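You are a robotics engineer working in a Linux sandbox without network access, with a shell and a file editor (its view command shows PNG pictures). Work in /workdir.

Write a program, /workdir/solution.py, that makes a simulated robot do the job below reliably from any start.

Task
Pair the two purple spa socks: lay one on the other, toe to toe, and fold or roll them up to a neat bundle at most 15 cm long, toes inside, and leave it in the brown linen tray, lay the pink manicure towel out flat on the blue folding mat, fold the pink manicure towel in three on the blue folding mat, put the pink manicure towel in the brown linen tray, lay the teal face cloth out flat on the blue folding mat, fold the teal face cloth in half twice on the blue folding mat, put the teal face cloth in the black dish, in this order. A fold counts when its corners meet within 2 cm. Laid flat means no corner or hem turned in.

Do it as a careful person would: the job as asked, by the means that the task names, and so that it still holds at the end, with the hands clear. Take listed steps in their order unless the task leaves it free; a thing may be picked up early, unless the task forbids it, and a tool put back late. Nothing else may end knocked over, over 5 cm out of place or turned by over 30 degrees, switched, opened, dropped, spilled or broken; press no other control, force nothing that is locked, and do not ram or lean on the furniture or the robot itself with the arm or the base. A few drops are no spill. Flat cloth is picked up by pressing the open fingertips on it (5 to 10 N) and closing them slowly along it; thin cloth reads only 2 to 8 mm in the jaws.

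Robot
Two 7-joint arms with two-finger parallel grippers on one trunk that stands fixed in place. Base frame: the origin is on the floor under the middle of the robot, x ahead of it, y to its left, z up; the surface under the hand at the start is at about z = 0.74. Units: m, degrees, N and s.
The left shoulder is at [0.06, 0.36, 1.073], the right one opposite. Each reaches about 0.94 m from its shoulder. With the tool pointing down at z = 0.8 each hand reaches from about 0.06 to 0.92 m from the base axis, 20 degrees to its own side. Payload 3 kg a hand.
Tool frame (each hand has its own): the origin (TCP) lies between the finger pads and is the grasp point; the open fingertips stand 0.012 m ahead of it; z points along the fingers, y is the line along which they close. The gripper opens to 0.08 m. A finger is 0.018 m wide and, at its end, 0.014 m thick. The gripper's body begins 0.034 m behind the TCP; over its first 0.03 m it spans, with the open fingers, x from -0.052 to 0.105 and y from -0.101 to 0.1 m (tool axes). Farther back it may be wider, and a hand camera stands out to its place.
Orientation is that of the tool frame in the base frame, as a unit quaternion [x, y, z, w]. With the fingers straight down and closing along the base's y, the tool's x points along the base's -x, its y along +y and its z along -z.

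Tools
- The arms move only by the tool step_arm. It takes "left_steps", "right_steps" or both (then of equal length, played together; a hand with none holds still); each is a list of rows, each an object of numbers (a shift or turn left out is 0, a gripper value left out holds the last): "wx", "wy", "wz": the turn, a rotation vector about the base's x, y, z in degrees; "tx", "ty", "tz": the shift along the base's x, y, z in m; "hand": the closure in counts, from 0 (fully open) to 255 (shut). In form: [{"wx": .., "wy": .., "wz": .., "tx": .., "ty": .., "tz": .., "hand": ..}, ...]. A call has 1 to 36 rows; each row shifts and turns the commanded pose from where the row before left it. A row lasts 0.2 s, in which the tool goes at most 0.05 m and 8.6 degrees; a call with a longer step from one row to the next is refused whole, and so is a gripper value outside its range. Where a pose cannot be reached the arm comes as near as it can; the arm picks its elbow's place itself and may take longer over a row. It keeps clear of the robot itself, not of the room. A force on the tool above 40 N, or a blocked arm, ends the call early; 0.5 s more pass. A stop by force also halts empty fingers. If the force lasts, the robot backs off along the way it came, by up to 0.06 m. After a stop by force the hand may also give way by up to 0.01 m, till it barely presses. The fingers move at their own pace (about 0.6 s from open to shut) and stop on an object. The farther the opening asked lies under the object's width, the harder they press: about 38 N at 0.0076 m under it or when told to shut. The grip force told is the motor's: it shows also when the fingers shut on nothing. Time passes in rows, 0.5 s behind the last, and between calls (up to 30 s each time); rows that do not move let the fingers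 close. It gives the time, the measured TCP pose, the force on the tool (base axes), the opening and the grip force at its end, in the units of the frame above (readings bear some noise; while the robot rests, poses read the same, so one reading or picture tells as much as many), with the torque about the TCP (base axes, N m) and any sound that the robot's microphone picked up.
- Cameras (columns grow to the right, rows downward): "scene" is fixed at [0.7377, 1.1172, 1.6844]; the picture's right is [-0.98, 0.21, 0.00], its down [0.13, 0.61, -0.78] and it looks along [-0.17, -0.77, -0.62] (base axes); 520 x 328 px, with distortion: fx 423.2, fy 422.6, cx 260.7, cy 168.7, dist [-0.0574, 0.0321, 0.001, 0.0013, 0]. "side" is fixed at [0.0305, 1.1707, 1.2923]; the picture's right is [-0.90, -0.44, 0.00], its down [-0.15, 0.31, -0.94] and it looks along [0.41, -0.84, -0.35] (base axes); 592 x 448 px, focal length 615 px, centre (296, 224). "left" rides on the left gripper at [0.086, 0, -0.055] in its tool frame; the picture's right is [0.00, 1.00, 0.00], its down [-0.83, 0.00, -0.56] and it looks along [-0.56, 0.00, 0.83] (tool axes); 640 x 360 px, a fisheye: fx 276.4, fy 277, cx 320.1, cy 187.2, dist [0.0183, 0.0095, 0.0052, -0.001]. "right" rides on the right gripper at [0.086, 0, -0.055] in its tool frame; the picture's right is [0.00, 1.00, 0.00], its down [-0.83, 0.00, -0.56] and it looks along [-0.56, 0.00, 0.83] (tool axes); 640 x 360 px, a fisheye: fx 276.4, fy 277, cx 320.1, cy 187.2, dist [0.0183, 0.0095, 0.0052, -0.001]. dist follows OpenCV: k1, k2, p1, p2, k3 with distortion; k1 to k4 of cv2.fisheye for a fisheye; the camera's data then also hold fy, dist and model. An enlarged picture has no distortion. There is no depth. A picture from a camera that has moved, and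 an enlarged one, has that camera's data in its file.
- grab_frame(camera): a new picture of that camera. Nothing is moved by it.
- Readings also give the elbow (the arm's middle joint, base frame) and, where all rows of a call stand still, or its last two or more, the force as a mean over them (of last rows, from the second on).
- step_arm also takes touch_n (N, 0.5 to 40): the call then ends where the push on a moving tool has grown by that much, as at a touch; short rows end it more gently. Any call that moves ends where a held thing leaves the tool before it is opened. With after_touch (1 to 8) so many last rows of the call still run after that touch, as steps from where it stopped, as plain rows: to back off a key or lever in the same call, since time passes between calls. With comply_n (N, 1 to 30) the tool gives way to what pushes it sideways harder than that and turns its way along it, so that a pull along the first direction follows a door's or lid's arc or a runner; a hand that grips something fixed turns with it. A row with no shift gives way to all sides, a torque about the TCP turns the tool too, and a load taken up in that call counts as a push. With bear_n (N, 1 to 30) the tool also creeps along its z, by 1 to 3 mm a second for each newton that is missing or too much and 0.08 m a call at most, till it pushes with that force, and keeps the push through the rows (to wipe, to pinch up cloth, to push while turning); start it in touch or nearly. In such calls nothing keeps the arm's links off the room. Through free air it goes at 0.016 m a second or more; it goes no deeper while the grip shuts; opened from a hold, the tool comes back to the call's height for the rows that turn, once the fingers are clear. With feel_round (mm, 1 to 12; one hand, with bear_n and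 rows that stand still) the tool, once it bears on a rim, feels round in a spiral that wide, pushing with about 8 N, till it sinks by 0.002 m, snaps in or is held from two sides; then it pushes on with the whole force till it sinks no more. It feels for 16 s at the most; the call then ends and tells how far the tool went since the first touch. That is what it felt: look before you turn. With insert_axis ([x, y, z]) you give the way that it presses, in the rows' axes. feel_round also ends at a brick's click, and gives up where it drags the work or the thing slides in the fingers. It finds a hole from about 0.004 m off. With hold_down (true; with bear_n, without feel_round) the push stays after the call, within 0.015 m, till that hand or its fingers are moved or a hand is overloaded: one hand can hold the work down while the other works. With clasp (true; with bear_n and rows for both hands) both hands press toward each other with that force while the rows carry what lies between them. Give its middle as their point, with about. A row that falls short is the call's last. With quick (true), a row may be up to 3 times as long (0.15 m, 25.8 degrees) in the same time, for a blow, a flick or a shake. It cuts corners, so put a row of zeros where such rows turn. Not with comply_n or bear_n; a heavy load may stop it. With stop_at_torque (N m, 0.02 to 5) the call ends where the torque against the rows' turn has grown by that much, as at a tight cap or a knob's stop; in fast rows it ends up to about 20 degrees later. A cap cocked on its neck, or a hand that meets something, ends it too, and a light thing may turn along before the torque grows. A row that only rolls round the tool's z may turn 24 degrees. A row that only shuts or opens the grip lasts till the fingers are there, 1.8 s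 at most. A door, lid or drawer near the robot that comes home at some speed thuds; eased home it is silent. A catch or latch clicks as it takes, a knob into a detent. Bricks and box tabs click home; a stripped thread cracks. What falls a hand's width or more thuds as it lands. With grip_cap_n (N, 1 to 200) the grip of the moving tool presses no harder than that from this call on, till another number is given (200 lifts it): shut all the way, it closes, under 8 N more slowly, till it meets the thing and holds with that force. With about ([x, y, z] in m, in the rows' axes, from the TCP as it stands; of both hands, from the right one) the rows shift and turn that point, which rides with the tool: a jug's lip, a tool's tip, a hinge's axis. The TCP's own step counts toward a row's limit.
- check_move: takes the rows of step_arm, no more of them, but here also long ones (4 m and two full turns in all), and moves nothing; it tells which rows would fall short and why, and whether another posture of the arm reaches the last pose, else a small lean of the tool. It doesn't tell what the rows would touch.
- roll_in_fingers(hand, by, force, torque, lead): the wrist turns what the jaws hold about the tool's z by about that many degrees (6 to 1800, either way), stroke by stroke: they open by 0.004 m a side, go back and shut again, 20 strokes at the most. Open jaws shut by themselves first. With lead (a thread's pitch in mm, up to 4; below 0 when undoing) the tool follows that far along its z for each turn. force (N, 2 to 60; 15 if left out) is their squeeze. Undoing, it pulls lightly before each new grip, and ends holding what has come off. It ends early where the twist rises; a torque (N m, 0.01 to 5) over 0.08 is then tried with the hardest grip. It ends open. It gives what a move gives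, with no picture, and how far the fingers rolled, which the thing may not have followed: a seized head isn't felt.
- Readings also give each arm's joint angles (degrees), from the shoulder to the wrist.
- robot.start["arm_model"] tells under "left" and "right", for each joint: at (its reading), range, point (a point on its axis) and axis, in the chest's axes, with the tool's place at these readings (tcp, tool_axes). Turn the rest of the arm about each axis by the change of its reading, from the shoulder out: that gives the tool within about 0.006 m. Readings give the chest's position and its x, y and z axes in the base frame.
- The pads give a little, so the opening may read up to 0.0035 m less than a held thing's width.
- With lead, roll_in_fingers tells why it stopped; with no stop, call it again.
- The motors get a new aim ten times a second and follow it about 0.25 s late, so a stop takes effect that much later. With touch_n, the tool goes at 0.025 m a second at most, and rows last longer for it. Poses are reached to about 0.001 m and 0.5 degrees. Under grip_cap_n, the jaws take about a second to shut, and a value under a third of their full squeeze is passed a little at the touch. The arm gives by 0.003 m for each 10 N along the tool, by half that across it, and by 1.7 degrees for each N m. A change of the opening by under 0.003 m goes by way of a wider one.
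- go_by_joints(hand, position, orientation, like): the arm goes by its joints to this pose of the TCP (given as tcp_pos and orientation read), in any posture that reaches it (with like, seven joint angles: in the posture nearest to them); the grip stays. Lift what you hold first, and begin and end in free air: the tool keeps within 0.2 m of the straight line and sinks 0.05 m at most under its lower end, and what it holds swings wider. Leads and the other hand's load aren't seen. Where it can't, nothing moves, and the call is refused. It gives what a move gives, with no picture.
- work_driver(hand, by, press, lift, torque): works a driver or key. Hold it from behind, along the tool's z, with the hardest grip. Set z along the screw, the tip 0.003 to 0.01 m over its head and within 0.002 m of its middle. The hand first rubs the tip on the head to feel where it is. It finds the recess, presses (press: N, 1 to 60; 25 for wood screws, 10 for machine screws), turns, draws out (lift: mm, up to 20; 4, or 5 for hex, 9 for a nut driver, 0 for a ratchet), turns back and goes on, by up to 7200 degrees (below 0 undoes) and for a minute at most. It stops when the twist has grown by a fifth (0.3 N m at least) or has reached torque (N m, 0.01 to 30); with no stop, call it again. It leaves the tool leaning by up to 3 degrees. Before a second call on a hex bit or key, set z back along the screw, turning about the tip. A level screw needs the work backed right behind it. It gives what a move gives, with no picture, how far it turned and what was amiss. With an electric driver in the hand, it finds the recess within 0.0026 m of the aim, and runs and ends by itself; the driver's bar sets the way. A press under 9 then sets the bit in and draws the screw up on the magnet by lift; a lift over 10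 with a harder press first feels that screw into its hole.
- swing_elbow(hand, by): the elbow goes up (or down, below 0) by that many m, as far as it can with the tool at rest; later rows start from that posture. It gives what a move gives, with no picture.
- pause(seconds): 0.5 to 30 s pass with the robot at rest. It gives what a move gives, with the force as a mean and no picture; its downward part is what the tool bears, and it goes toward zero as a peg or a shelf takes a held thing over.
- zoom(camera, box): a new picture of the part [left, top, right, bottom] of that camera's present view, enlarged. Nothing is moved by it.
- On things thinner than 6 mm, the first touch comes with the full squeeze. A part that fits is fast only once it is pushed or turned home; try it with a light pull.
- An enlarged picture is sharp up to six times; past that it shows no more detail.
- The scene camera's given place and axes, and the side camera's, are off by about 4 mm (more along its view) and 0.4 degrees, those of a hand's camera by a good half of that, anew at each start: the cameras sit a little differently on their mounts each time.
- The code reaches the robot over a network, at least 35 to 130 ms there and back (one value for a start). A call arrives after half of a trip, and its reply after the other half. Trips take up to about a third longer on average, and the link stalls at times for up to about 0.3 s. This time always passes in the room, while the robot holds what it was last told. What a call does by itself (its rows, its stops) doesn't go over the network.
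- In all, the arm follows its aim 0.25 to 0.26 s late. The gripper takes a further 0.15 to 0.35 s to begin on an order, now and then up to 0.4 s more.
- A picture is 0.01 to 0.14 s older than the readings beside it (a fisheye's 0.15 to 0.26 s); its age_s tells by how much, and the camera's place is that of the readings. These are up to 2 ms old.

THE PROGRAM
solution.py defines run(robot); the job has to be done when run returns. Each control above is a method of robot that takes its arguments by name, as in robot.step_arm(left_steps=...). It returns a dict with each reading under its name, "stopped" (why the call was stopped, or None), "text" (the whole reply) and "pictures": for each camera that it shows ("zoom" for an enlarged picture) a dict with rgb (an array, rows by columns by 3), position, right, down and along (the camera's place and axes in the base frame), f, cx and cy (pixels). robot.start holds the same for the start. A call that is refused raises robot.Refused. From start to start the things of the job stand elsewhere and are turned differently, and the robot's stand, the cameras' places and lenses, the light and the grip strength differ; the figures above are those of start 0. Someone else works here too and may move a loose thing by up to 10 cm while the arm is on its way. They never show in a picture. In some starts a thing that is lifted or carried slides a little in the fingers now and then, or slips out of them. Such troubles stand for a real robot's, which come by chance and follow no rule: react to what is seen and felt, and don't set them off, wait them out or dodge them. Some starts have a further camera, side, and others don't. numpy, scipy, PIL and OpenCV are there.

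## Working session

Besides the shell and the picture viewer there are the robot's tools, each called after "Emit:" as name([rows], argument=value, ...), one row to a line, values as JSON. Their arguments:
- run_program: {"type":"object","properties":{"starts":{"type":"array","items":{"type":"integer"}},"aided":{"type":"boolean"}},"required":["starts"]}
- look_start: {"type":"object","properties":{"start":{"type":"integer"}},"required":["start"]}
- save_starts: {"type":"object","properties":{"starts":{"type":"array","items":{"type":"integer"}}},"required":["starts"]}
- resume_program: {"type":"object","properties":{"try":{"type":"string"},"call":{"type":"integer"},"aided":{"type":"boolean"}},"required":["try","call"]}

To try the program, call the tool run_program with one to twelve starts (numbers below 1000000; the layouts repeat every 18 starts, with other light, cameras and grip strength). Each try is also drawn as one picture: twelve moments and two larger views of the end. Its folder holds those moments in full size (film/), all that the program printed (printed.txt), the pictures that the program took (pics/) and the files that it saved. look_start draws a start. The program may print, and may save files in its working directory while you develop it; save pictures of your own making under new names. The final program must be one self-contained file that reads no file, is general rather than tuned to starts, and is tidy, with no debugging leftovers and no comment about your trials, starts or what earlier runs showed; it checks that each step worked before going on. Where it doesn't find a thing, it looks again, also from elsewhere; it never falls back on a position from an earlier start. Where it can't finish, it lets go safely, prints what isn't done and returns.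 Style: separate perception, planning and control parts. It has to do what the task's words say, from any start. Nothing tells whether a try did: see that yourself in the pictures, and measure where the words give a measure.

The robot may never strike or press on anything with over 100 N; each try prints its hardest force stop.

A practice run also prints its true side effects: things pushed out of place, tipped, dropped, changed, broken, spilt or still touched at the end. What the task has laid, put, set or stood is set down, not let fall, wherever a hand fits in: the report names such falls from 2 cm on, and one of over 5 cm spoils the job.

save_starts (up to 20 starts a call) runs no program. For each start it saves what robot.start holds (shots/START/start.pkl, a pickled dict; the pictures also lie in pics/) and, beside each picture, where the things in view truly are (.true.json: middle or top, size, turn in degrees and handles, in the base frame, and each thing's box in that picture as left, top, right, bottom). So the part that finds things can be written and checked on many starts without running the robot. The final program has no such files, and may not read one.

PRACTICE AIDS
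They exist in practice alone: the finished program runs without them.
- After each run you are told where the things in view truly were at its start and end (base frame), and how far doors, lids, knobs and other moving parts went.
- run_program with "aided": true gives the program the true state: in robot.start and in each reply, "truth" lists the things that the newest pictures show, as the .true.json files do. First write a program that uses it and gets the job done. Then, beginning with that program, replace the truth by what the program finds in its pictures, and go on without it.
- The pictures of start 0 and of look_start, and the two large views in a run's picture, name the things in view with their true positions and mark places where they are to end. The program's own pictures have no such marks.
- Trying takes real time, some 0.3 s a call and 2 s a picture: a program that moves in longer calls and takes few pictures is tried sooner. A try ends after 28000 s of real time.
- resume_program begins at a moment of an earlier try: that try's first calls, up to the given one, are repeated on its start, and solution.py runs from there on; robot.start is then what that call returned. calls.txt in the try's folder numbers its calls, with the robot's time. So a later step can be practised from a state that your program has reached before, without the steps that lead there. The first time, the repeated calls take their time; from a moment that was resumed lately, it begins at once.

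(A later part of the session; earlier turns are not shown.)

View /workdir/v/a.png

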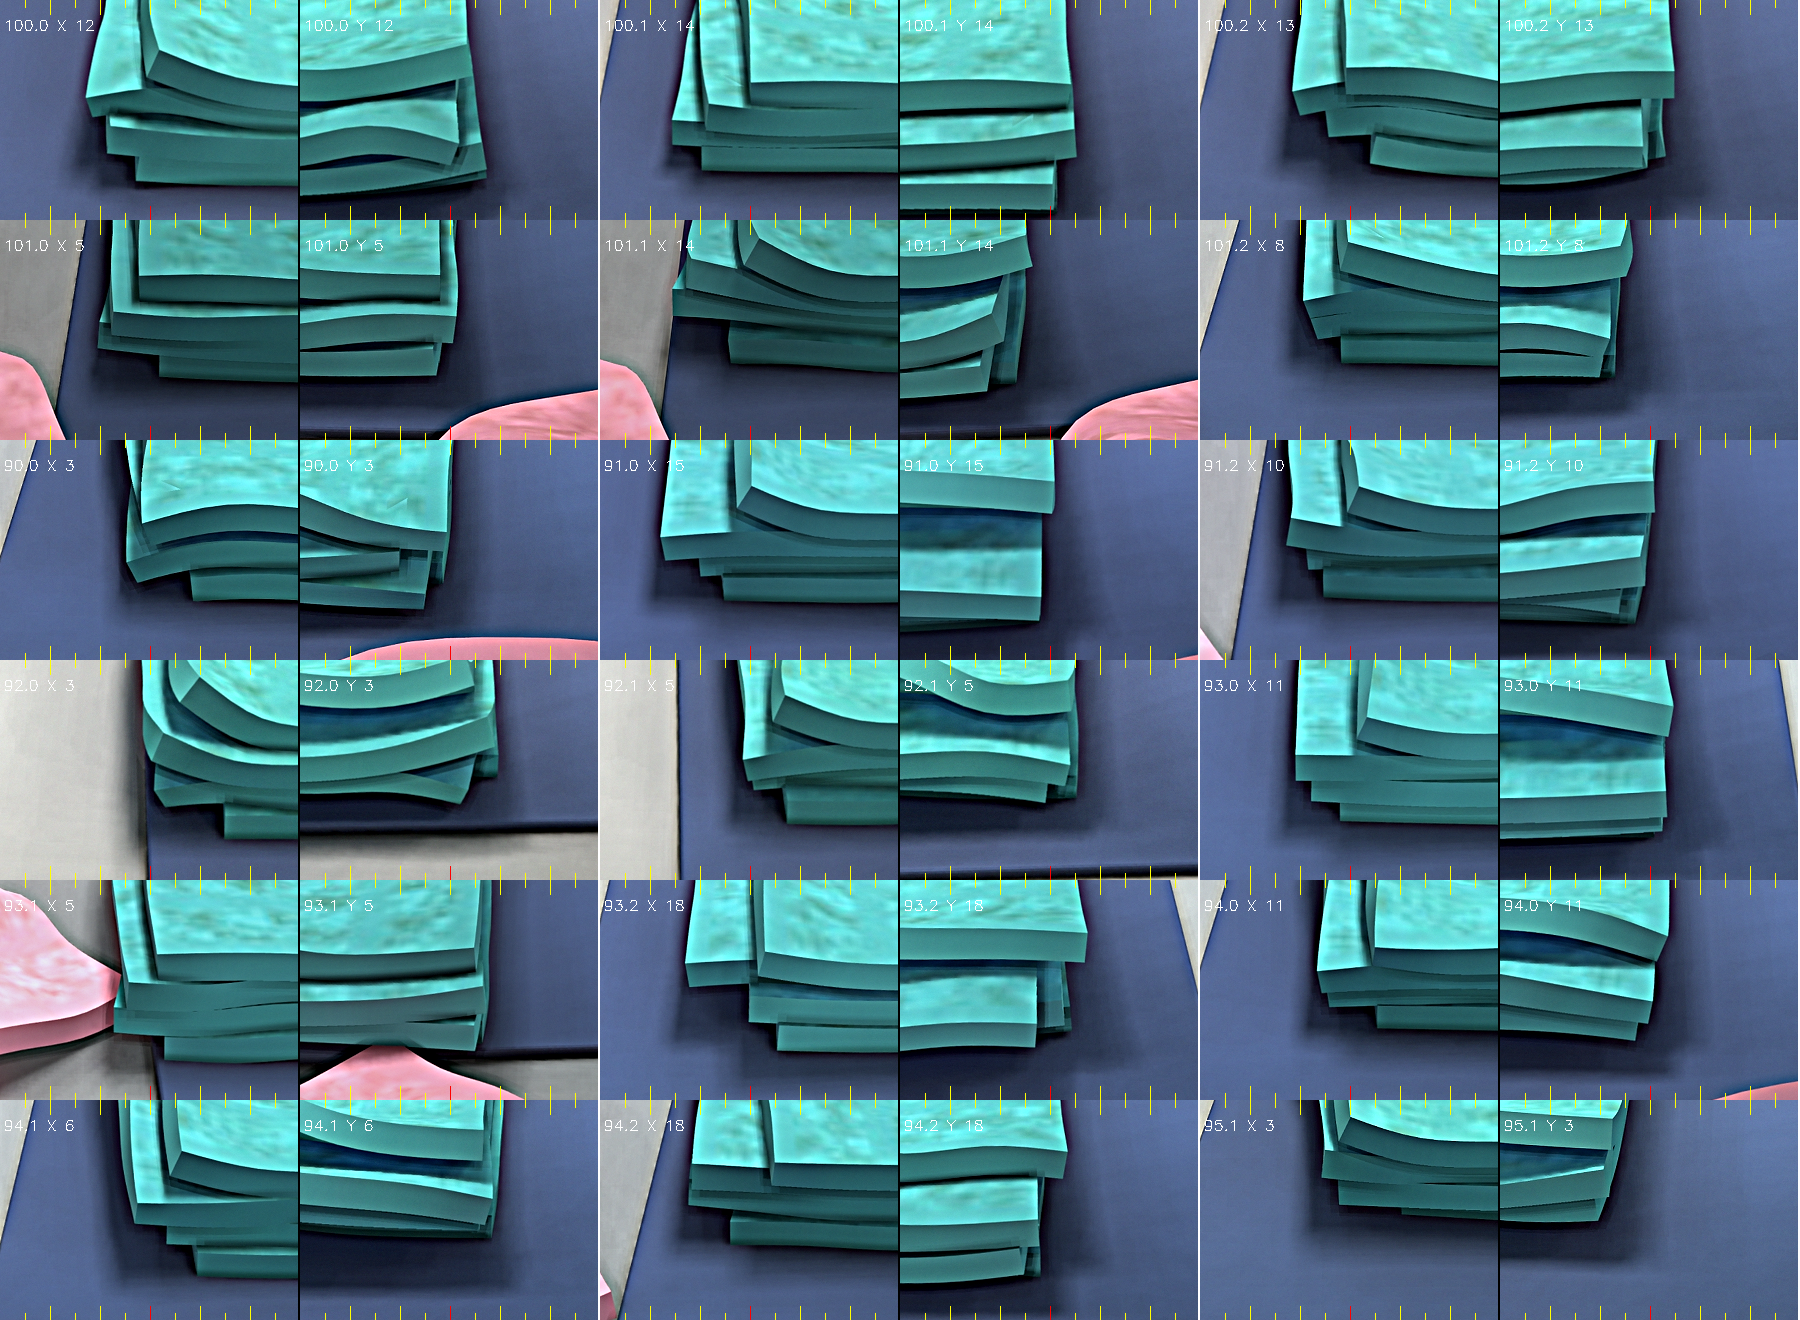

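View /workdir/v/c.png

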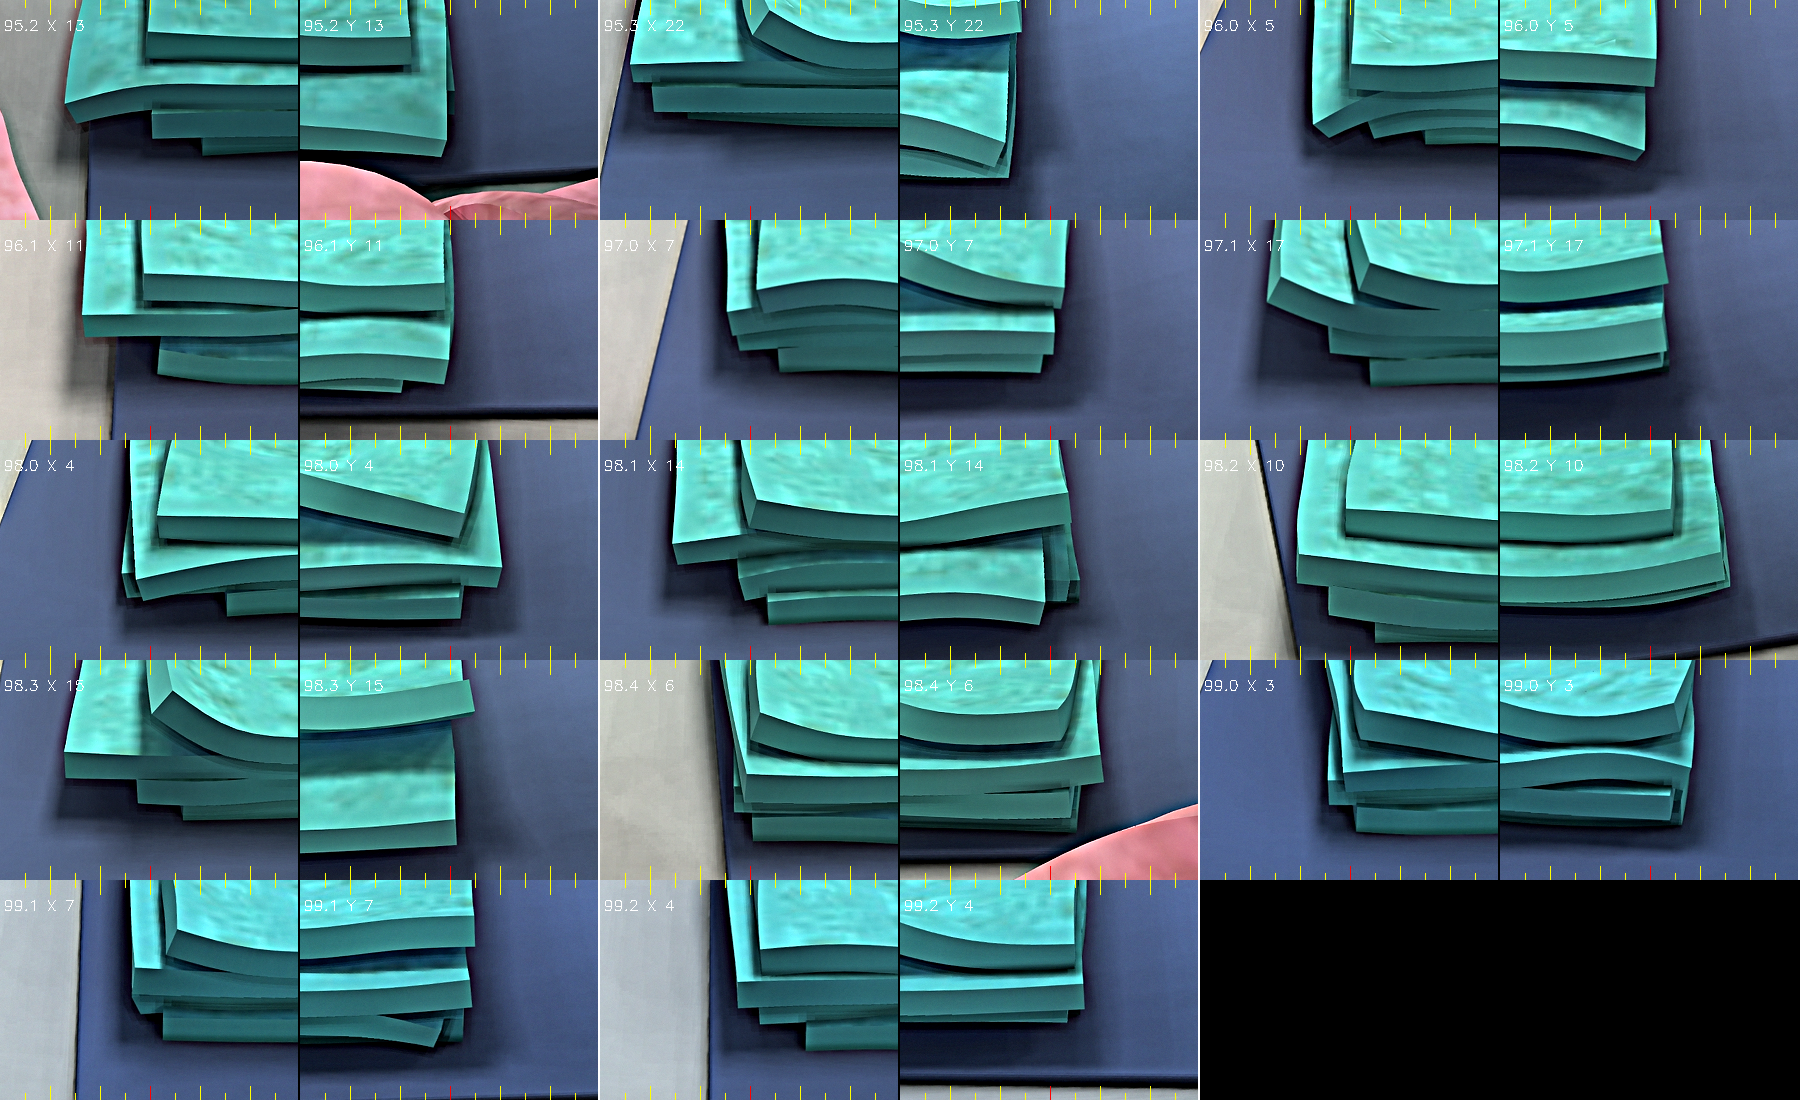

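View /workdir/v/d.png

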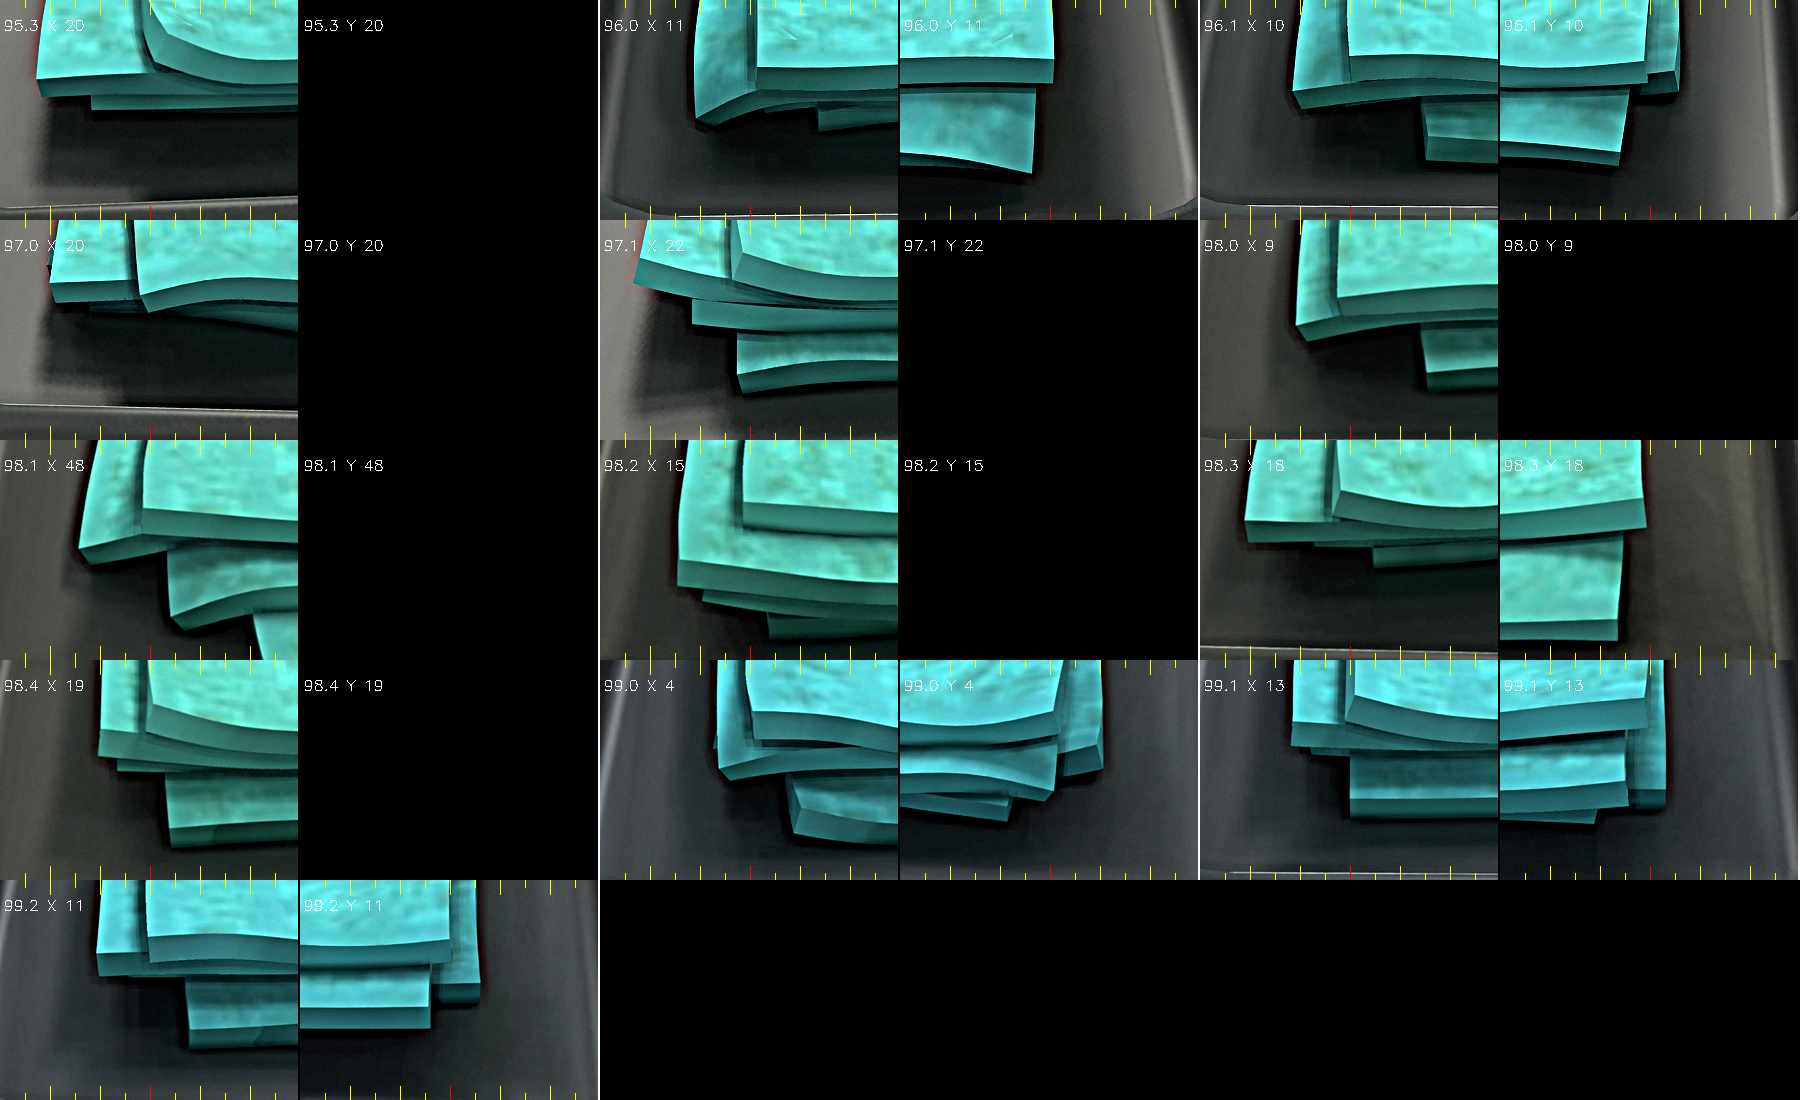

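```bash
cd /workdir/dev; cat p1_perception.py
```

```text
# ======================================================================== perception

# Hue range, least saturation and least brightness of each coloured thing.
COLOURS = {
    "purple": (243, 305, 0.18, 0.10),
    "pink": (312, 372, 0.14, 0.20),
    "teal": (155, 196, 0.36, 0.08),
    "blue": (208, 236, 0.27, 0.12),
    "brown": (13, 33, 0.24, 0.12),
}


def project(picture, points):
    """Pixel columns and rows at which a picture shows base-frame points."""
    d = points - picture["position"]
    x, y, z = d @ picture["right"], d @ picture["down"], d @ picture["along"]
    k = picture.get("dist")
    if picture.get("model") == "fisheye":
        r = np.hypot(x, y) + 1e-9
        t = np.arctan2(r, z)
        t2 = t * t
        scale = t * (1 + t2 * (k[0] + t2 * (k[1] + t2 * (k[2] + t2 * k[3])))) / r
        u, v = x * scale, y * scale
    else:
        z = np.maximum(z, 1e-3)
        u, v = x / z, y / z
        if k is not None:
            r2 = u * u + v * v
            scale = 1 + r2 * (k[0] + r2 * (k[1] + r2 * k[4]))
            u, v = (u * scale + 2 * k[2] * u * v + k[3] * (r2 + 2 * u * u),
                    v * scale + k[2] * (r2 + 2 * v * v) + 2 * k[3] * u * v)
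    return u * picture["f"] + picture["cx"], v * picture.get("fy", picture["f"]) + picture["cy"]


def clear_of_fingers(picture, points, wide_open):
    """Which points a hand's round lens shows above the fingers, and between them if they are wide open."""
    d = points - picture["position"]
    x, y, z = d @ picture["right"], d @ picture["down"], d @ picture["along"]
    return (z > 0.52 * np.hypot(x, y)) & ((y < 0.24 * z) | (wide_open & (np.abs(x) < 0.3 * z) & (y < 0.6 * z)))


class Grid:
    """A map of part of the table: rows run along x and columns along y."""

    def __init__(self, middle, half, cell):
        self.cell = cell
        self.origin = np.asarray(middle, float)[:2] - half
        self.shape = tuple(int(n) for n in np.round(2 * np.ones(2) * half / cell))

    def points(self, z):
        rows, cols = np.indices(self.shape, dtype=np.float32)
        return np.dstack([self.origin[0] + rows * self.cell, self.origin[1] + cols * self.cell, z + 0 * rows])

    def to_world(self, col_row):
        return np.asarray(col_row, float)[..., ::-1] * self.cell + self.origin

    def to_cell(self, xy):
        return ((np.asarray(xy, float) - self.origin) / self.cell)[..., ::-1]

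    def sample(self, layer, xy):
        cells = np.round(self.to_cell(xy)).astype(int)
        return layer[np.clip(cells[..., 1], 0, self.shape[0] - 1), np.clip(cells[..., 0], 0, self.shape[1] - 1)]

    def mark(self, xy):
        """A mask of the cells in which these points lie."""
        cols, rows = np.round(self.to_cell(xy)).astype(int).T
        inside = (rows >= 0) & (rows < self.shape[0]) & (cols >= 0) & (cols < self.shape[1])
        mask = np.zeros(self.shape, np.uint8)
        mask[rows[inside], cols[inside]] = 1
        return mask


def rectify(picture, grid, z, wide_open=True):
    """The picture laid onto the grid at height z, and the cells that it shows."""
    points = grid.points(z)
    u, v = project(picture, points)
    rows, cols = picture["rgb"].shape[:2]
    seen = (u >= 0) & (u <= cols - 1) & (v >= 0) & (v <= rows - 1) & clear_of_fingers(picture, points, wide_open)
    rgb = cv2.remap(picture["rgb"], u.astype(np.float32), v.astype(np.float32), cv2.INTER_LINEAR)
    return rgb, seen


def colour_mask(rgb, colour, leniency=1.0):
    hue, sat, val = cv2.split(cv2.cvtColor(cv2.GaussianBlur(rgb, (3, 3), 0).astype(np.float32) / 255,
                                           cv2.COLOR_RGB2HSV))
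    if colour == "black":
        surround = cv2.morphologyEx(cv2.blur(val, (5, 5)), cv2.MORPH_CLOSE, np.ones((91, 91), np.uint8))
        return (val < 0.55 * leniency * surround) & (sat * val < 0.075)
    low, high, least_sat, least_val = COLOURS[colour]
    mask = ((hue - low) % 360 <= high - low) & (sat >= least_sat / leniency ** 2) & (val >= least_val)
    if colour == "pink":    # in glare it is nearly white
        mask |= ((hue - 285) % 360 <= 77) & (sat >= 0.035) & (val >= 0.8)
    return mask


def disc(radius):
    return cv2.getStructuringElement(cv2.MORPH_ELLIPSE, (2 * radius + 1, 2 * radius + 1))


def blobs(mask, grid, least_area):
    """Filled connected parts of a mask, the largest first."""
    mask = cv2.morphologyEx(mask.astype(np.uint8), cv2.MORPH_OPEN, disc(1))
    mask = cv2.morphologyEx(mask, cv2.MORPH_CLOSE, disc(1))
    contours = cv2.findContours(mask, cv2.RETR_EXTERNAL, cv2.CHAIN_APPROX_NONE)[0]
    shapes = [Shape(grid, c) for c in contours if cv2.contourArea(c) * grid.cell ** 2 >= least_area]
    return sorted(shapes, key=lambda shape: -shape.area)


class Shape:
    """The outline of a thing seen from above, with its tightest rectangle."""

    def __init__(self, grid, contour):
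        self.grid, self.contour = grid, contour
        self.mask = cv2.drawContours(np.zeros(grid.shape, np.uint8), [contour], -1, 1, -1)
        moments = cv2.moments(contour)
        self.area = moments["m00"] * grid.cell ** 2
        self.middle = grid.to_world([moments["m10"] / moments["m00"], moments["m01"] / moments["m00"]])
        outline = grid.to_world(contour[:, 0])
        if cross(outline, np.roll(outline, -1, 0)).sum() < 0:
            outline = outline[::-1]
        self.outline = resample(outline, 0.001)
        self.box = grid.to_world(cv2.boxPoints(cv2.minAreaRect(contour)))
        a, b = self.box[1] - self.box[0], self.box[2] - self.box[1]
        a, b = sorted((a, b), key=lambda side: -np.linalg.norm(side))
        self.length, self.width, self.axis = np.linalg.norm(a) + grid.cell, np.linalg.norm(b) + grid.cell, unit(a)
        self.centre = self.box.mean(0)

    @property
    def points(self):
        return self.grid.to_world(np.argwhere(self.mask)[:, ::-1])

    @property
    def core(self):
        """The points that lie well inside the outline."""
        depth = cv2.distanceTransform(self.mask, cv2.DIST_L2, 3)
        return self.grid.to_world(np.argwhere(depth > 0.6 * depth.max())[:, ::-1])

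    @property
    def hull(self):
        return Shape(self.grid, cv2.convexHull(self.contour))

    def side_towards(self, way):
        """The outward direction of the rectangle's side that faces that way, and its distance from the centre."""
        sides = [(sign * axis, size / 2) for axis, size in ((self.axis, self.length), (perp(self.axis), self.width))
                 for sign in (1, -1)]
        return max(sides, key=lambda side: side[0] @ way)

    def clearance(self, points):
        """How far inside the rectangle each of these points lies; below 0 it is outside."""
        offsets = np.abs((points - self.centre) @ np.c_[self.axis, perp(self.axis)])
        return (np.array([self.length, self.width]) / 2 - offsets).min(-1)

    def contains(self, cloth):
        """Whether a cloth lies inside the rectangle, but for a tip at most."""
        return np.mean(self.clearance(cloth.surface[:, :2]) > 0) > 0.98


def resample(loop, step):
    """A closed line smoothed a little and cut into equal steps."""
    loop = sum(np.roll(loop, k, 0) for k in (-1, 0, 1)) / 3
    loop = np.vstack([loop, loop[:1]])
    run = np.r_[0, np.cumsum(np.linalg.norm(np.diff(loop, axis=0), axis=1))]
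    s = np.arange(0, run[-1], step)
    return np.c_[np.interp(s, run, loop[:, 0]), np.interp(s, run, loop[:, 1])]


@dataclass(frozen=True)
class Thing:
    """A thing of the job. One that keeps its form has its outline at z; sizes are as it lies flat."""
    name: str
    colour: str
    length: float
    width: float
    z: float = MAT_Z + 0.004
    rigid: bool = False

    @property
    def area(self):
        return self.length * self.width

    @property
    def diagonal(self):
        return float(np.hypot(self.length, self.width))


MAT = Thing("blue folding mat", "blue", 0.48, 0.34, MAT_Z, True)
TRAY = Thing("brown linen tray", "brown", 0.32, 0.29, TABLE_Z + 0.03, True)
DISH = Thing("black dish", "black", 0.20, 0.20, TABLE_Z + 0.025, True)
SOCKS = Thing("purple spa socks", "purple", 0.38, 0.08, TABLE_Z + 0.003)
TOWEL = Thing("pink manicure towel", "pink", 0.38, 0.26)
FACE_CLOTH = Thing("teal face cloth", "teal", 0.26, 0.26)
THINGS = (MAT, TRAY, DISH, SOCKS, TOWEL, FACE_CLOTH)
TABLE_MAP = Grid((0.63, 0.0), np.array([0.45, 0.81]), 0.003)
TABLE_HALF_WIDTH = 0.66
WALL_BEHIND_MAT = 0.52      # from the middle of the mat


def is_whole(shape, seen):
    """Whether a shape keeps off the edge of what the picture shows."""
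    return not (shape.mask > cv2.erode(seen.astype(np.uint8), disc(2), borderValue=0)).any()


def on_table(grid, mat):
    """The cells of a grid that lie on the table with the mat."""
    if mat is None:
        return np.ones(grid.shape, bool)
    offsets = grid.points(0)[..., :2] - mat.centre
    return (offsets[..., 0] > -mat.width / 2 - 0.022) & (np.abs(offsets[..., 1]) < TABLE_HALF_WIDTH)


def cloth_mask(rgb, but=None):
    """The cells that show any cloth of the job but this one."""
    return np.any([colour_mask(rgb, thing.colour) for thing in THINGS if not thing.rigid and thing is not but], 0)


def rigid_outlines(mask, cover):
    """The outlines that a rigid thing in a mask of the table may have, each with how doubtful it is:
    solid parts, hulls of parts, and hulls of several parts that are joined by cloth lying over them."""
    for rough in blobs(mask, TABLE_MAP, 0.012):
        for solid in blobs(cv2.morphologyEx(rough.mask, cv2.MORPH_OPEN, disc(6)), TABLE_MAP, 0.02):
            yield solid, 0.0
        yield rough.hull, 0.02
    for group in blobs(mask | (cv2.dilate(cover.astype(np.uint8), disc(2)) > 0), TABLE_MAP, 0.012):
        parts = blobs(mask & (group.mask > 0), TABLE_MAP, 0.001)
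        if parts:
            yield Shape(TABLE_MAP, cv2.convexHull(np.vstack([part.contour for part in parts]))), 0.06


def find_thing(picture, thing, mat):
    """The shapes of a thing in a wide picture, the likeliest first."""
    rgb, seen = rectify(picture, TABLE_MAP, thing.z)
    allowed = seen & on_table(TABLE_MAP, None if thing is MAT else mat)
    if not thing.rigid:
        return blobs(colour_mask(rgb, thing.colour) & allowed, TABLE_MAP, 0.003)
    found, cover = [], cloth_mask(rgb) & allowed
    for leniency in (1.0, 0.82, 1.2):
        for shape, doubt in rigid_outlines(colour_mask(rgb, thing.colour, leniency) & allowed, cover):
            misfit = max(abs(shape.length / thing.length - 1), abs(shape.width / thing.width - 1)) + doubt
            if misfit < 0.2 and shape.area > 0.6 * shape.length * shape.width and is_whole(shape, seen):
                found.append((misfit, shape))
    return [shape for _, shape in sorted(found, key=lambda pair: pair[0])]


def displacement(picture, thing, points, mat):
    """How far a thing has moved from the points that it took up, by a picture that shows part of it."""
    grid, most = Grid(points.mean(0), 0.36, 0.003), 37
    rgb, seen = rectify(picture, grid, thing.z, wide_open=False)
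    seen &= on_table(grid, mat) & ~cloth_mask(rgb, but=thing)
    if not seen.any():
        return np.zeros(2)
    rgb[~seen] = np.percentile(rgb[seen], 90)
    found = colour_mask(rgb, thing.colour) & seen
    eye = picture["position"]
    shown = eye[:2] + (points[:, :2] - eye[:2]) * (eye[2] - thing.z) / np.maximum(eye[2] - points[:, 2:], 0.02)
    expected = cv2.morphologyEx(grid.mark(shown), cv2.MORPH_CLOSE, disc(3))
    evidence = np.pad(np.where(found, 1, -1) * seen, most).astype(np.float32)
    misfits = (found.sum() - cv2.matchTemplate(evidence, expected.astype(np.float32), cv2.TM_CCORR)) * grid.cell ** 2
    shifts = (np.moveaxis(np.indices(misfits.shape), 0, -1) - most) * grid.cell
    best = np.unravel_index((misfits + 0.02 * np.linalg.norm(shifts, axis=2)).argmin(), misfits.shape)
    if thing.rigid or np.linalg.norm(shifts[best]) > 0.015: note("displacement", thing.colour, shifts[best], "misfit %.1f of %.1f, found %.1f" % (misfits[best] * 1e4, misfits[most, most] * 1e4, found.sum() * 0.09))  # DEV
    is_sure = np.linalg.norm(shifts[best]) > 0.027 and misfits[most, most] > 2 * misfits[best] + 0.002
    return shifts[best] if is_sure else np.zeros(2)


def camera_offset(pictures, grid):
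    """By how much a hand's camera stands lower than it is said to, told by the ends of the mat
    as seen from two places."""
    middles = []
    for picture in pictures:
        rgb = rectify(picture, grid, MAT_Z)[0].astype(float)
        third = len(rgb) // 3
        slope = np.diff((rgb[third:-third, :, 2] - rgb[third:-third, :, 0]).mean(0))
        across = (np.arange(len(slope)) - len(slope) / 2) * grid.cell
        ends = [np.where(np.abs(across + sign * MAT.length / 2) < 0.02, sign * slope, 0) for sign in (1, -1)]
        if min(end.max() for end in ends) < 3:
            return 0.0
        middles.append(np.mean([np.average(across, weights=np.maximum(end - 0.3 * end.max(), 0)) for end in ends]))
    first, second = (picture["position"] for picture in pictures)
    if abs(first[1] - second[1]) < 0.05:
        return 0.0
    parallax = (middles[1] - middles[0]) / (first[1] - second[1])
    return float(np.clip(parallax * (first[2] - MAT_Z), -0.015, 0.015))


def is_washed_out(picture, mat):
    """Whether a picture is so bright that the cloth on the mat shows as plain white."""
    grid = Grid(mat.centre, np.array([MAT.width, MAT.length]) / 2 - 0.01, 0.003)
    rgb, seen = rectify(picture, grid, MAT_Z)
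    return np.count_nonzero(seen & (rgb.min(2) > 245)) * grid.cell ** 2 > 0.01


def grain(rgb, mask):
    """The fine pattern of the cloth inside the mask, free of its outline and of the lighting."""
    weight = cv2.erode(mask.astype(np.uint8), disc(1)).astype(np.float32)
    light = np.log(rgb.astype(np.float32).sum(2) + 30)
    fine, coarse = (cv2.GaussianBlur(light * weight, (0, 0), s) / (cv2.GaussianBlur(weight, (0, 0), s) + 1e-4)
                    for s in (0.7, 3.0))
    return np.tanh((fine - coarse) / 0.04) * weight


class Cloth:
    """A cloth seen from two places: its outline, and how high its top lies at each point."""

    def __init__(self, shape, rgb, eye, z, heights, whole):
        self.shape, self.rgb, self.eye, self.z, self.heights, self.whole = shape, rgb, eye, z, heights, whole

    def height_near(self, xy, radius=0.008):
        col, row = np.round(self.shape.grid.to_cell(xy)).astype(int)
        n = int(radius / self.shape.grid.cell)
        patch = self.heights[max(row - n, 0):row + n + 1, max(col - n, 0):col + n + 1]
        return float(np.nanmedian(patch)) if np.isfinite(patch).any() else self.z

    def true_place(self, xy, z):
        """Where a point of the map really is if it lies at height z."""
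        return self.eye[:2] + (xy - self.eye[:2]) * (self.eye[2] - z) / (self.eye[2] - self.z)

    def level(self, percent):
        """The height under which that share of the cloth's top lies."""
        known = self.heights[np.isfinite(self.heights)]
        return float(np.percentile(known, percent)) if known.size else self.z
< truncated lines 321-357 >
...cloth's top, in space."""
        heights = np.nan_to_num(self.heights, nan=self.level(50)).astype(np.float32)
        heights = cv2.medianBlur(heights, 5)[self.shape.mask > 0][:, None]
        return np.c_[self.true_place(self.shape.points, heights), heights]


def stereo_heights(grid, z, eyes, patterns, levels):
    """For each cell of the first view, the level at which the second view agrees with it best."""
    def blur(a):
        return cv2.GaussianBlur(a, (0, 0), 3.0)

    costs = []
    for level in levels:
        first, second = ((eye[2] - level) / (eye[2] - z) for eye in eyes)
        a, b = (grid.to_cell(eye[:2]) for eye in eyes)
        shift = b + (a * (1 - first) - b) / second
        warp = np.float32([[first / second, 0, shift[0]], [0, first / second, shift[1]]])
        moved = cv2.warpAffine(patterns[1], warp, grid.shape[::-1], flags=cv2.INTER_LINEAR | cv2.WARP_INVERSE_MAP)
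        costs.append(blur((patterns[0] - moved) ** 2) / (blur(patterns[0] ** 2 + moved ** 2) + 1e-4))
    costs = np.array(costs)
    best = np.clip(costs.argmin(0), 1, len(levels) - 2)
    below, here, above = (np.take_along_axis(costs, (best + k)[None], 0)[0] for k in (-1, 0, 1))
    between = np.clip(0.5 * (below - above) / (below + above - 2 * here + 1e-6), -1, 1)
    return np.where(here < 0.45, levels[best] + between * (levels[1] - levels[0]), np.nan)


def see_cloths(pictures, grid, z, colour):
    """The cloths of that colour in two pictures, the largest first."""
    views = [rectify(picture, grid, z) for picture in pictures]
    masks = [colour_mask(rgb, colour) & seen for rgb, seen in views]
    eyes = [picture["position"] for picture in pictures]
    patterns = [grain(rgb, mask) for (rgb, _), mask in zip(views, masks)]
    heights = stereo_heights(grid, z, eyes, patterns, np.arange(TABLE_Z - 0.008, TABLE_Z + 0.08, 0.002))
    return [Cloth(shape, views[0][0], eyes[0], z, np.where(shape.mask, heights, np.nan), is_whole(shape, views[0][1]))
            for shape in blobs(masks[0], grid, 0.002)]


@dataclass
class Corner:
    """A point of the outline that may be a corner of the cloth."""
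    point: np.ndarray
    on_map: np.ndarray
    edges: tuple        # unit vectors along the outline, ahead and behind
    angle: float
    height: float
    likeness: float     # 0 to 1: square, sharp, straight-edged and lying low

    @property
    def inward(self):
        return unit(self.edges[0] + self.edges[1])


def fit_line(points):
    middle = points.mean(0)
    _, spread, axes = np.linalg.svd(points - middle, full_matrices=False)
    along = axes[0] * np.sign(axes[0] @ (points[-1] - points[0]))
    return middle, along, spread[1] / np.sqrt(len(points))


def meet(p, u, q, v):
    return p + u * cross(q - p, v) / cross(u, v)


def turn_between(a, b):
    return np.degrees(np.arctan2(cross(a, b), (a * b).sum(-1)))


def find_corners(cloth):
    """The jutting points of a cloth's outline, rated by how much they look like its corners."""
    outline = cloth.shape.outline
    count = len(outline)
    angles = turn_between(np.roll(outline, -14, 0) - outline, np.roll(outline, 14, 0) - outline) % 360
    corners, taken = [], []
    for i in np.argsort(angles):
        if angles[i] > 140:
            break
        if any(min(abs(i - j), count - abs(i - j)) < 18 for j in taken):
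            continue
        taken.append(i)
        (p, u, bend_u), (q, v, bend_v) = (fit_line(outline[(i + sign * np.arange(4, 24)) % count]) for sign in (1, -1))
        angle = turn_between(u, v) % 360
        if not 5 < angle < 160:
            continue
        tip = meet(p, u, q, v)
        blunt = np.linalg.norm(outline - tip, axis=1).min()
        point = tip if blunt < 0.004 else outline[i]
        height = cloth.height_near(point + 0.014 * unit(u + v))
        doubt = (((angle - 93) / 14) ** 2 + (max(0, blunt - 0.0012) / 0.0015) ** 2
                 + ((bend_u + bend_v) / 0.0012) ** 2 + min(2.0, (max(0, height - MAT_Z - 0.009) / 0.010) ** 2))
        corners.append(Corner(cloth.true_place(point, height), point, (u, v), angle, height, float(np.exp(-doubt / 2))))
    return corners


@dataclass
class Outline:
    """A four-sided cloth: its corners in turn, and how far the outline strays from them."""
    corners: np.ndarray
    stray: float

    @property
    def sides(self):
        return np.linalg.norm(np.roll(self.corners, -1, 0) - self.corners, axis=1)

    @property
    def middle(self):
        return self.corners.mean(0)

    def outward_at(self, k):
        """The way that a corner points."""
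        return unit(sum(unit(self.corners[k] - self.corners[(k + step) % 4]) for step in (-1, 1)))

    def facing(self, way):
        """The corners, beginning with the two that end the side which faces that way."""
        outward = (self.corners + np.roll(self.corners, -1, 0)) / 2 - self.middle
        return np.roll(self.corners, -int(np.argmax([unit(o) @ way for o in outward])), 0)


def gap_to_side(points, a, b):
    share = np.clip((points - a) @ (b - a) / ((b - a) @ (b - a)), 0, 1)
    return np.linalg.norm(points - a - share[:, None] * (b - a), axis=1), share


def fit_outline(shape):
    """The four straight sides that follow a shape's outline best."""
    points = shape.outline
    corners = shape.box if cross(shape.box[1] - shape.box[0], shape.box[2] - shape.box[1]) > 0 else shape.box[::-1]
    for _ in range(3):
        gaps, shares = map(np.array, zip(*(gap_to_side(points, corners[i], corners[(i + 1) % 4]) for i in range(4))))
        lines = []
        for i in range(4):
            own = points[(gaps.argmin(0) == i) & (np.abs(shares[i] - 0.5) < 0.44)]
            if len(own) < 20:
                return Outline(corners, 1.0)
            lines.append(fit_line(own)[:2])
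        if any(abs(cross(lines[i - 1][1], lines[i][1])) < 0.5 for i in range(4)):
            return Outline(corners, 1.0)
        corners = np.array([meet(*lines[i - 1], *lines[i]) for i in range(4)])
    missing = max(np.linalg.norm(points - corner, axis=1).min() for corner in corners)
    return Outline(corners, float(max(gaps.min(0).max(), 0.7 * missing)))


def is_flat(cloth, linen):
    """Whether a cloth lies spread to its full size, with no ridge and no corner or hem turned in."""
    outline = cloth.outline
    sharp = [corner.on_map for corner in find_corners(cloth) if corner.likeness > 0.15]
    note("flat?", "%.3f" % (cloth.shape.area / linen.length / linen.width), outline.sides.round(3), "stray %.4f ridge %.4f" % (outline.stray, cloth.level(97) - cloth.level(25)), "base %.4f" % cloth.level(25), [int(100 * c.likeness) for c in find_corners(cloth)])  # DEV
    return (cloth.shape.area > 0.96 * linen.area and outline.stray < 0.0105 and cloth.ridge < 0.008
            and all(any(dist(corner, point) < 0.015 for point in sharp) for corner in outline.corners))


def lies_square(shape, linen, mat):
    """Whether a cloth's sides, and its length if it has one, run like those of the mat."""
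    return (shape.side_towards(mat.axis)[0] @ mat.axis > 0.95
            and (linen.length == linen.width or abs(shape.axis @ mat.axis) > 0.9))


class Weave:
    """The pattern of a cloth as it lay flat. It shows mirrored on a flap that is turned over,
    which tells where the flap's corners lie even if no edge shows."""

    PATCH = 21      # half the side of the patch that is looked for, in cells
    INSETS = ((0.027, 0.027), (0.03, 0.048), (0.05, 0.03))

    def __init__(self, cloth):
        self.grid, self.outline, self.pattern = cloth.shape.grid, cloth.outline, grain(cloth.rgb, cloth.shape.mask)

    def flap_ends(self, cloth, way, share, guesses):
        """Where the ends of that share of the hem which faced that way lie now, or None if they don't show.
        At a corner only the nearest patch counts, so that one which is turned in is not taken for lying flat."""
        a, b = self.outline.facing(way)[:2]
        along, now_along = unit(b - a), unit(guesses[1] - guesses[0])
        mirror = np.c_[now_along, -perp(now_along)] @ np.array([along, perp(along)])
        ends = []
        for end, sign, guess in zip((a, a + (b - a) * share), (1, -1), guesses):
            insets = self.INSETS if sign < 0 and share < 1 else self.INSETS[:1]
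            found = (self._find(cloth, end, sign * along * aside + perp(along) * deep, mirror, guess)
                     for aside, deep in insets)
            ends.append(next((place for place in found if place is not None), None))
        return None if any(end is None for end in ends) else np.array(ends)

    def _find(self, cloth, point, inset, mirror, guess):
        """Where a point of the flat cloth lies now, told by the patch that far inside it."""
        grid, n = cloth.shape.grid, self.PATCH
        pattern, expected = grain(cloth.rgb, cloth.shape.mask), guess + mirror @ inset
        scale = (cloth.eye[2] - cloth.z) / (cloth.eye[2] - cloth.height_near(expected, 0.02))
        offsets = (np.moveaxis(np.indices((2 * n + 1, 2 * n + 1)), 0, -1) - n) * grid.cell
        possible = ((np.linalg.norm(grid.points(0)[..., :2] - expected, axis=2) < 0.06)
                    & (cv2.blur(cloth.shape.mask.astype(np.float32), (2 * n, 2 * n)) > 0.8))[n:-n, n:-n]
        matches = []
        for angle in range(-15, 16, 3):
            warp = scale * np.c_[turned(mirror[:, 0], angle), turned(mirror[:, 1], angle)]
            cells = self.grid.to_cell(point + inset + offsets @ np.linalg.inv(warp).T).astype(np.float32)
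            patch = cv2.remap(self.pattern, cells[..., 0], cells[..., 1], cv2.INTER_LINEAR)
            _, score, _, cell = cv2.minMaxLoc(cv2.matchTemplate(pattern, patch, cv2.TM_CCOEFF_NORMED) * possible)
            matches.append((score, grid.to_world(np.add(cell, n)), warp))
        score, place, warp = max(matches, key=lambda match: match[0])
        note("  weave %.2f" % score)  # DEV
        return cloth.true_place(place - warp @ inset, cloth.height_near(place, 0.015)) if score > 0.43 else None


@dataclass
class Sock:
    """A sock lying stretched out: three points of its middle line."""
    toe: np.ndarray
    heel: np.ndarray
    cuff: np.ndarray
    shape: Shape

    @property
    def foot(self):
        return unit(self.toe - self.heel)

    @property
    def leg(self):
        return unit(self.cuff - self.heel)

    @property
    def bend(self):
        """Which way the sock bends, +1 or -1; it changes when the sock is turned over."""
        return np.sign(cross(self.foot, self.leg))

    @property
    def heel_side(self):
        return -unit(self.foot + self.leg)

    def abreast(self, point):
        """The place on the middle line, clear of the ends, that lies abreast of a point."""
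        line, along = np.array([self.toe, self.heel, self.cuff]), unit(self.cuff - self.toe)
        run = np.clip(point @ along, self.toe @ along + 0.03, self.cuff @ along - 0.03)
        return np.array([np.interp(run, line @ along, column) for column in line.T])

    def lies_like(self, other):
        return self.bend == other.bend and self.foot @ other.foot > 0.85 and dist(self.heel, other.heel) < 0.25


def fit_sock(shape):
    """The sock that a shape shows: a straight foot with a round end and a straight leg with a square one, or None."""
    if not 0.30 < shape.length < 0.42:
        return None
    points = shape.points
    tips = shape.outline[::4]
    spans = np.linalg.norm(tips[:, None] - tips[None], axis=2)
    a, b = tips[list(np.unravel_index(spans.argmax(), spans.shape))]
    share = (points - a) @ (b - a) / spans.max() ** 2
    limbs = []
    for shares in (np.arange(0.40, 0.17, -0.02), np.arange(0.60, 0.83, 0.02)):
        middles = np.array([points[np.abs(share - s) < 0.01].mean(0) for s in shares])
        limbs.append(fit_line(middles))
    if max(limb[2] for limb in limbs) > 0.004 or not 20 < abs(turn_between(limbs[0][1], -limbs[1][1])) < 80:
        return None
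    heel = meet(*limbs[0][:2], *limbs[1][:2])
    ends, taper = [], []
    for _, along, _ in limbs:
        run = (points - heel) @ along
        ends.append(heel + along * np.percentile(run, 99.8))
        last, before = (np.count_nonzero(np.abs(run - run.max() + d) < 0.008) for d in (0.012, 0.06))
        taper.append(last / max(before, 1))
    toe = int(np.argmin(taper))
    if max(taper) < max(0.75, min(taper) + 0.12) or min(dist(heel, end) for end in ends) < 0.13:
        return None
    return Sock(ends[toe], heel, ends[1 - toe], shape)


def part_beside(shapes, base):
    """The largest part of these shapes that lies beside the sock base, or None."""
    grid = shapes[0].grid
    covered = cv2.dilate(grid.mark(base.shape.points), disc(12))
    parts = blobs(sum(shape.mask for shape in shapes) > covered, grid, 0.0004)
    return parts[0] if parts else None


def overhang(shape, base):
    """The point of a shape that lies farthest from the sock base, and how far."""
    gaps = np.linalg.norm(shape.outline[:, None] - base.shape.outline[None, ::3], axis=2).min(1)
    return shape.outline[gaps.argmax()], gaps.max()


def covers(shapes, base):
    """Whether the shapes still take up the place of the sock base."""
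    return shapes[0].grid.sample(sum(shape.mask for shape in shapes), base.shape.points).mean() > 0.9


def lie_together(shapes, base):
    """Whether nothing but a narrow rim or a small tip shows beside the sock base."""
    loose = part_beside(shapes, base)
    return len(shapes) == 1 and (loose is None or loose.area < 0.08 * base.shape.area or overhang(loose, base)[1] < 0.028)


def ends_along(cloth, way):
    """The two ends of a cloth, on the line that runs that way through its middle."""
    middle = cloth.shape.middle
    return [middle + way * run for run in np.percentile((cloth.surface[:, :2] - middle) @ way, [0.1, 99.9])]


def loose_end(shape, away_from):
    """The tip of a shape that lies farthest from a point, and the way it points."""
    points = shape.points
    gaps = np.linalg.norm(points - points[np.argmax(np.linalg.norm(points - away_from, axis=1))], axis=1)
    near, far = (points[np.abs(gaps - min(gap, share * gaps.max())) < 0.01].mean(0)
                 for gap, share in ((0.05, 0.4), (0.09, 0.9)))
    outward = unit(near - far)
    return near + outward * ((points[gaps < 0.07] - near) @ outward).max(), outward


def cuff_towards(shape, way):
    """The tip and the direction of that end of a stretched sock, if it is square like a cuff, or else None.
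    The rest of the sock may be twisted."""
    if not 0.28 < shape.length < 0.42:
        return None
    tip, outward = loose_end(shape, shape.middle - way)
    points = shape.points[np.linalg.norm(shape.points - tip, axis=1) < 0.09]
    for slant in range(-12, 13, 4):
        run = points @ turned(outward, slant)
        last, before = (np.count_nonzero(np.abs(run - run.max() + back) < 0.004) for back in (0.007, 0.035))
        if last > 0.8 * before:
            return tip, outward
    return None
```

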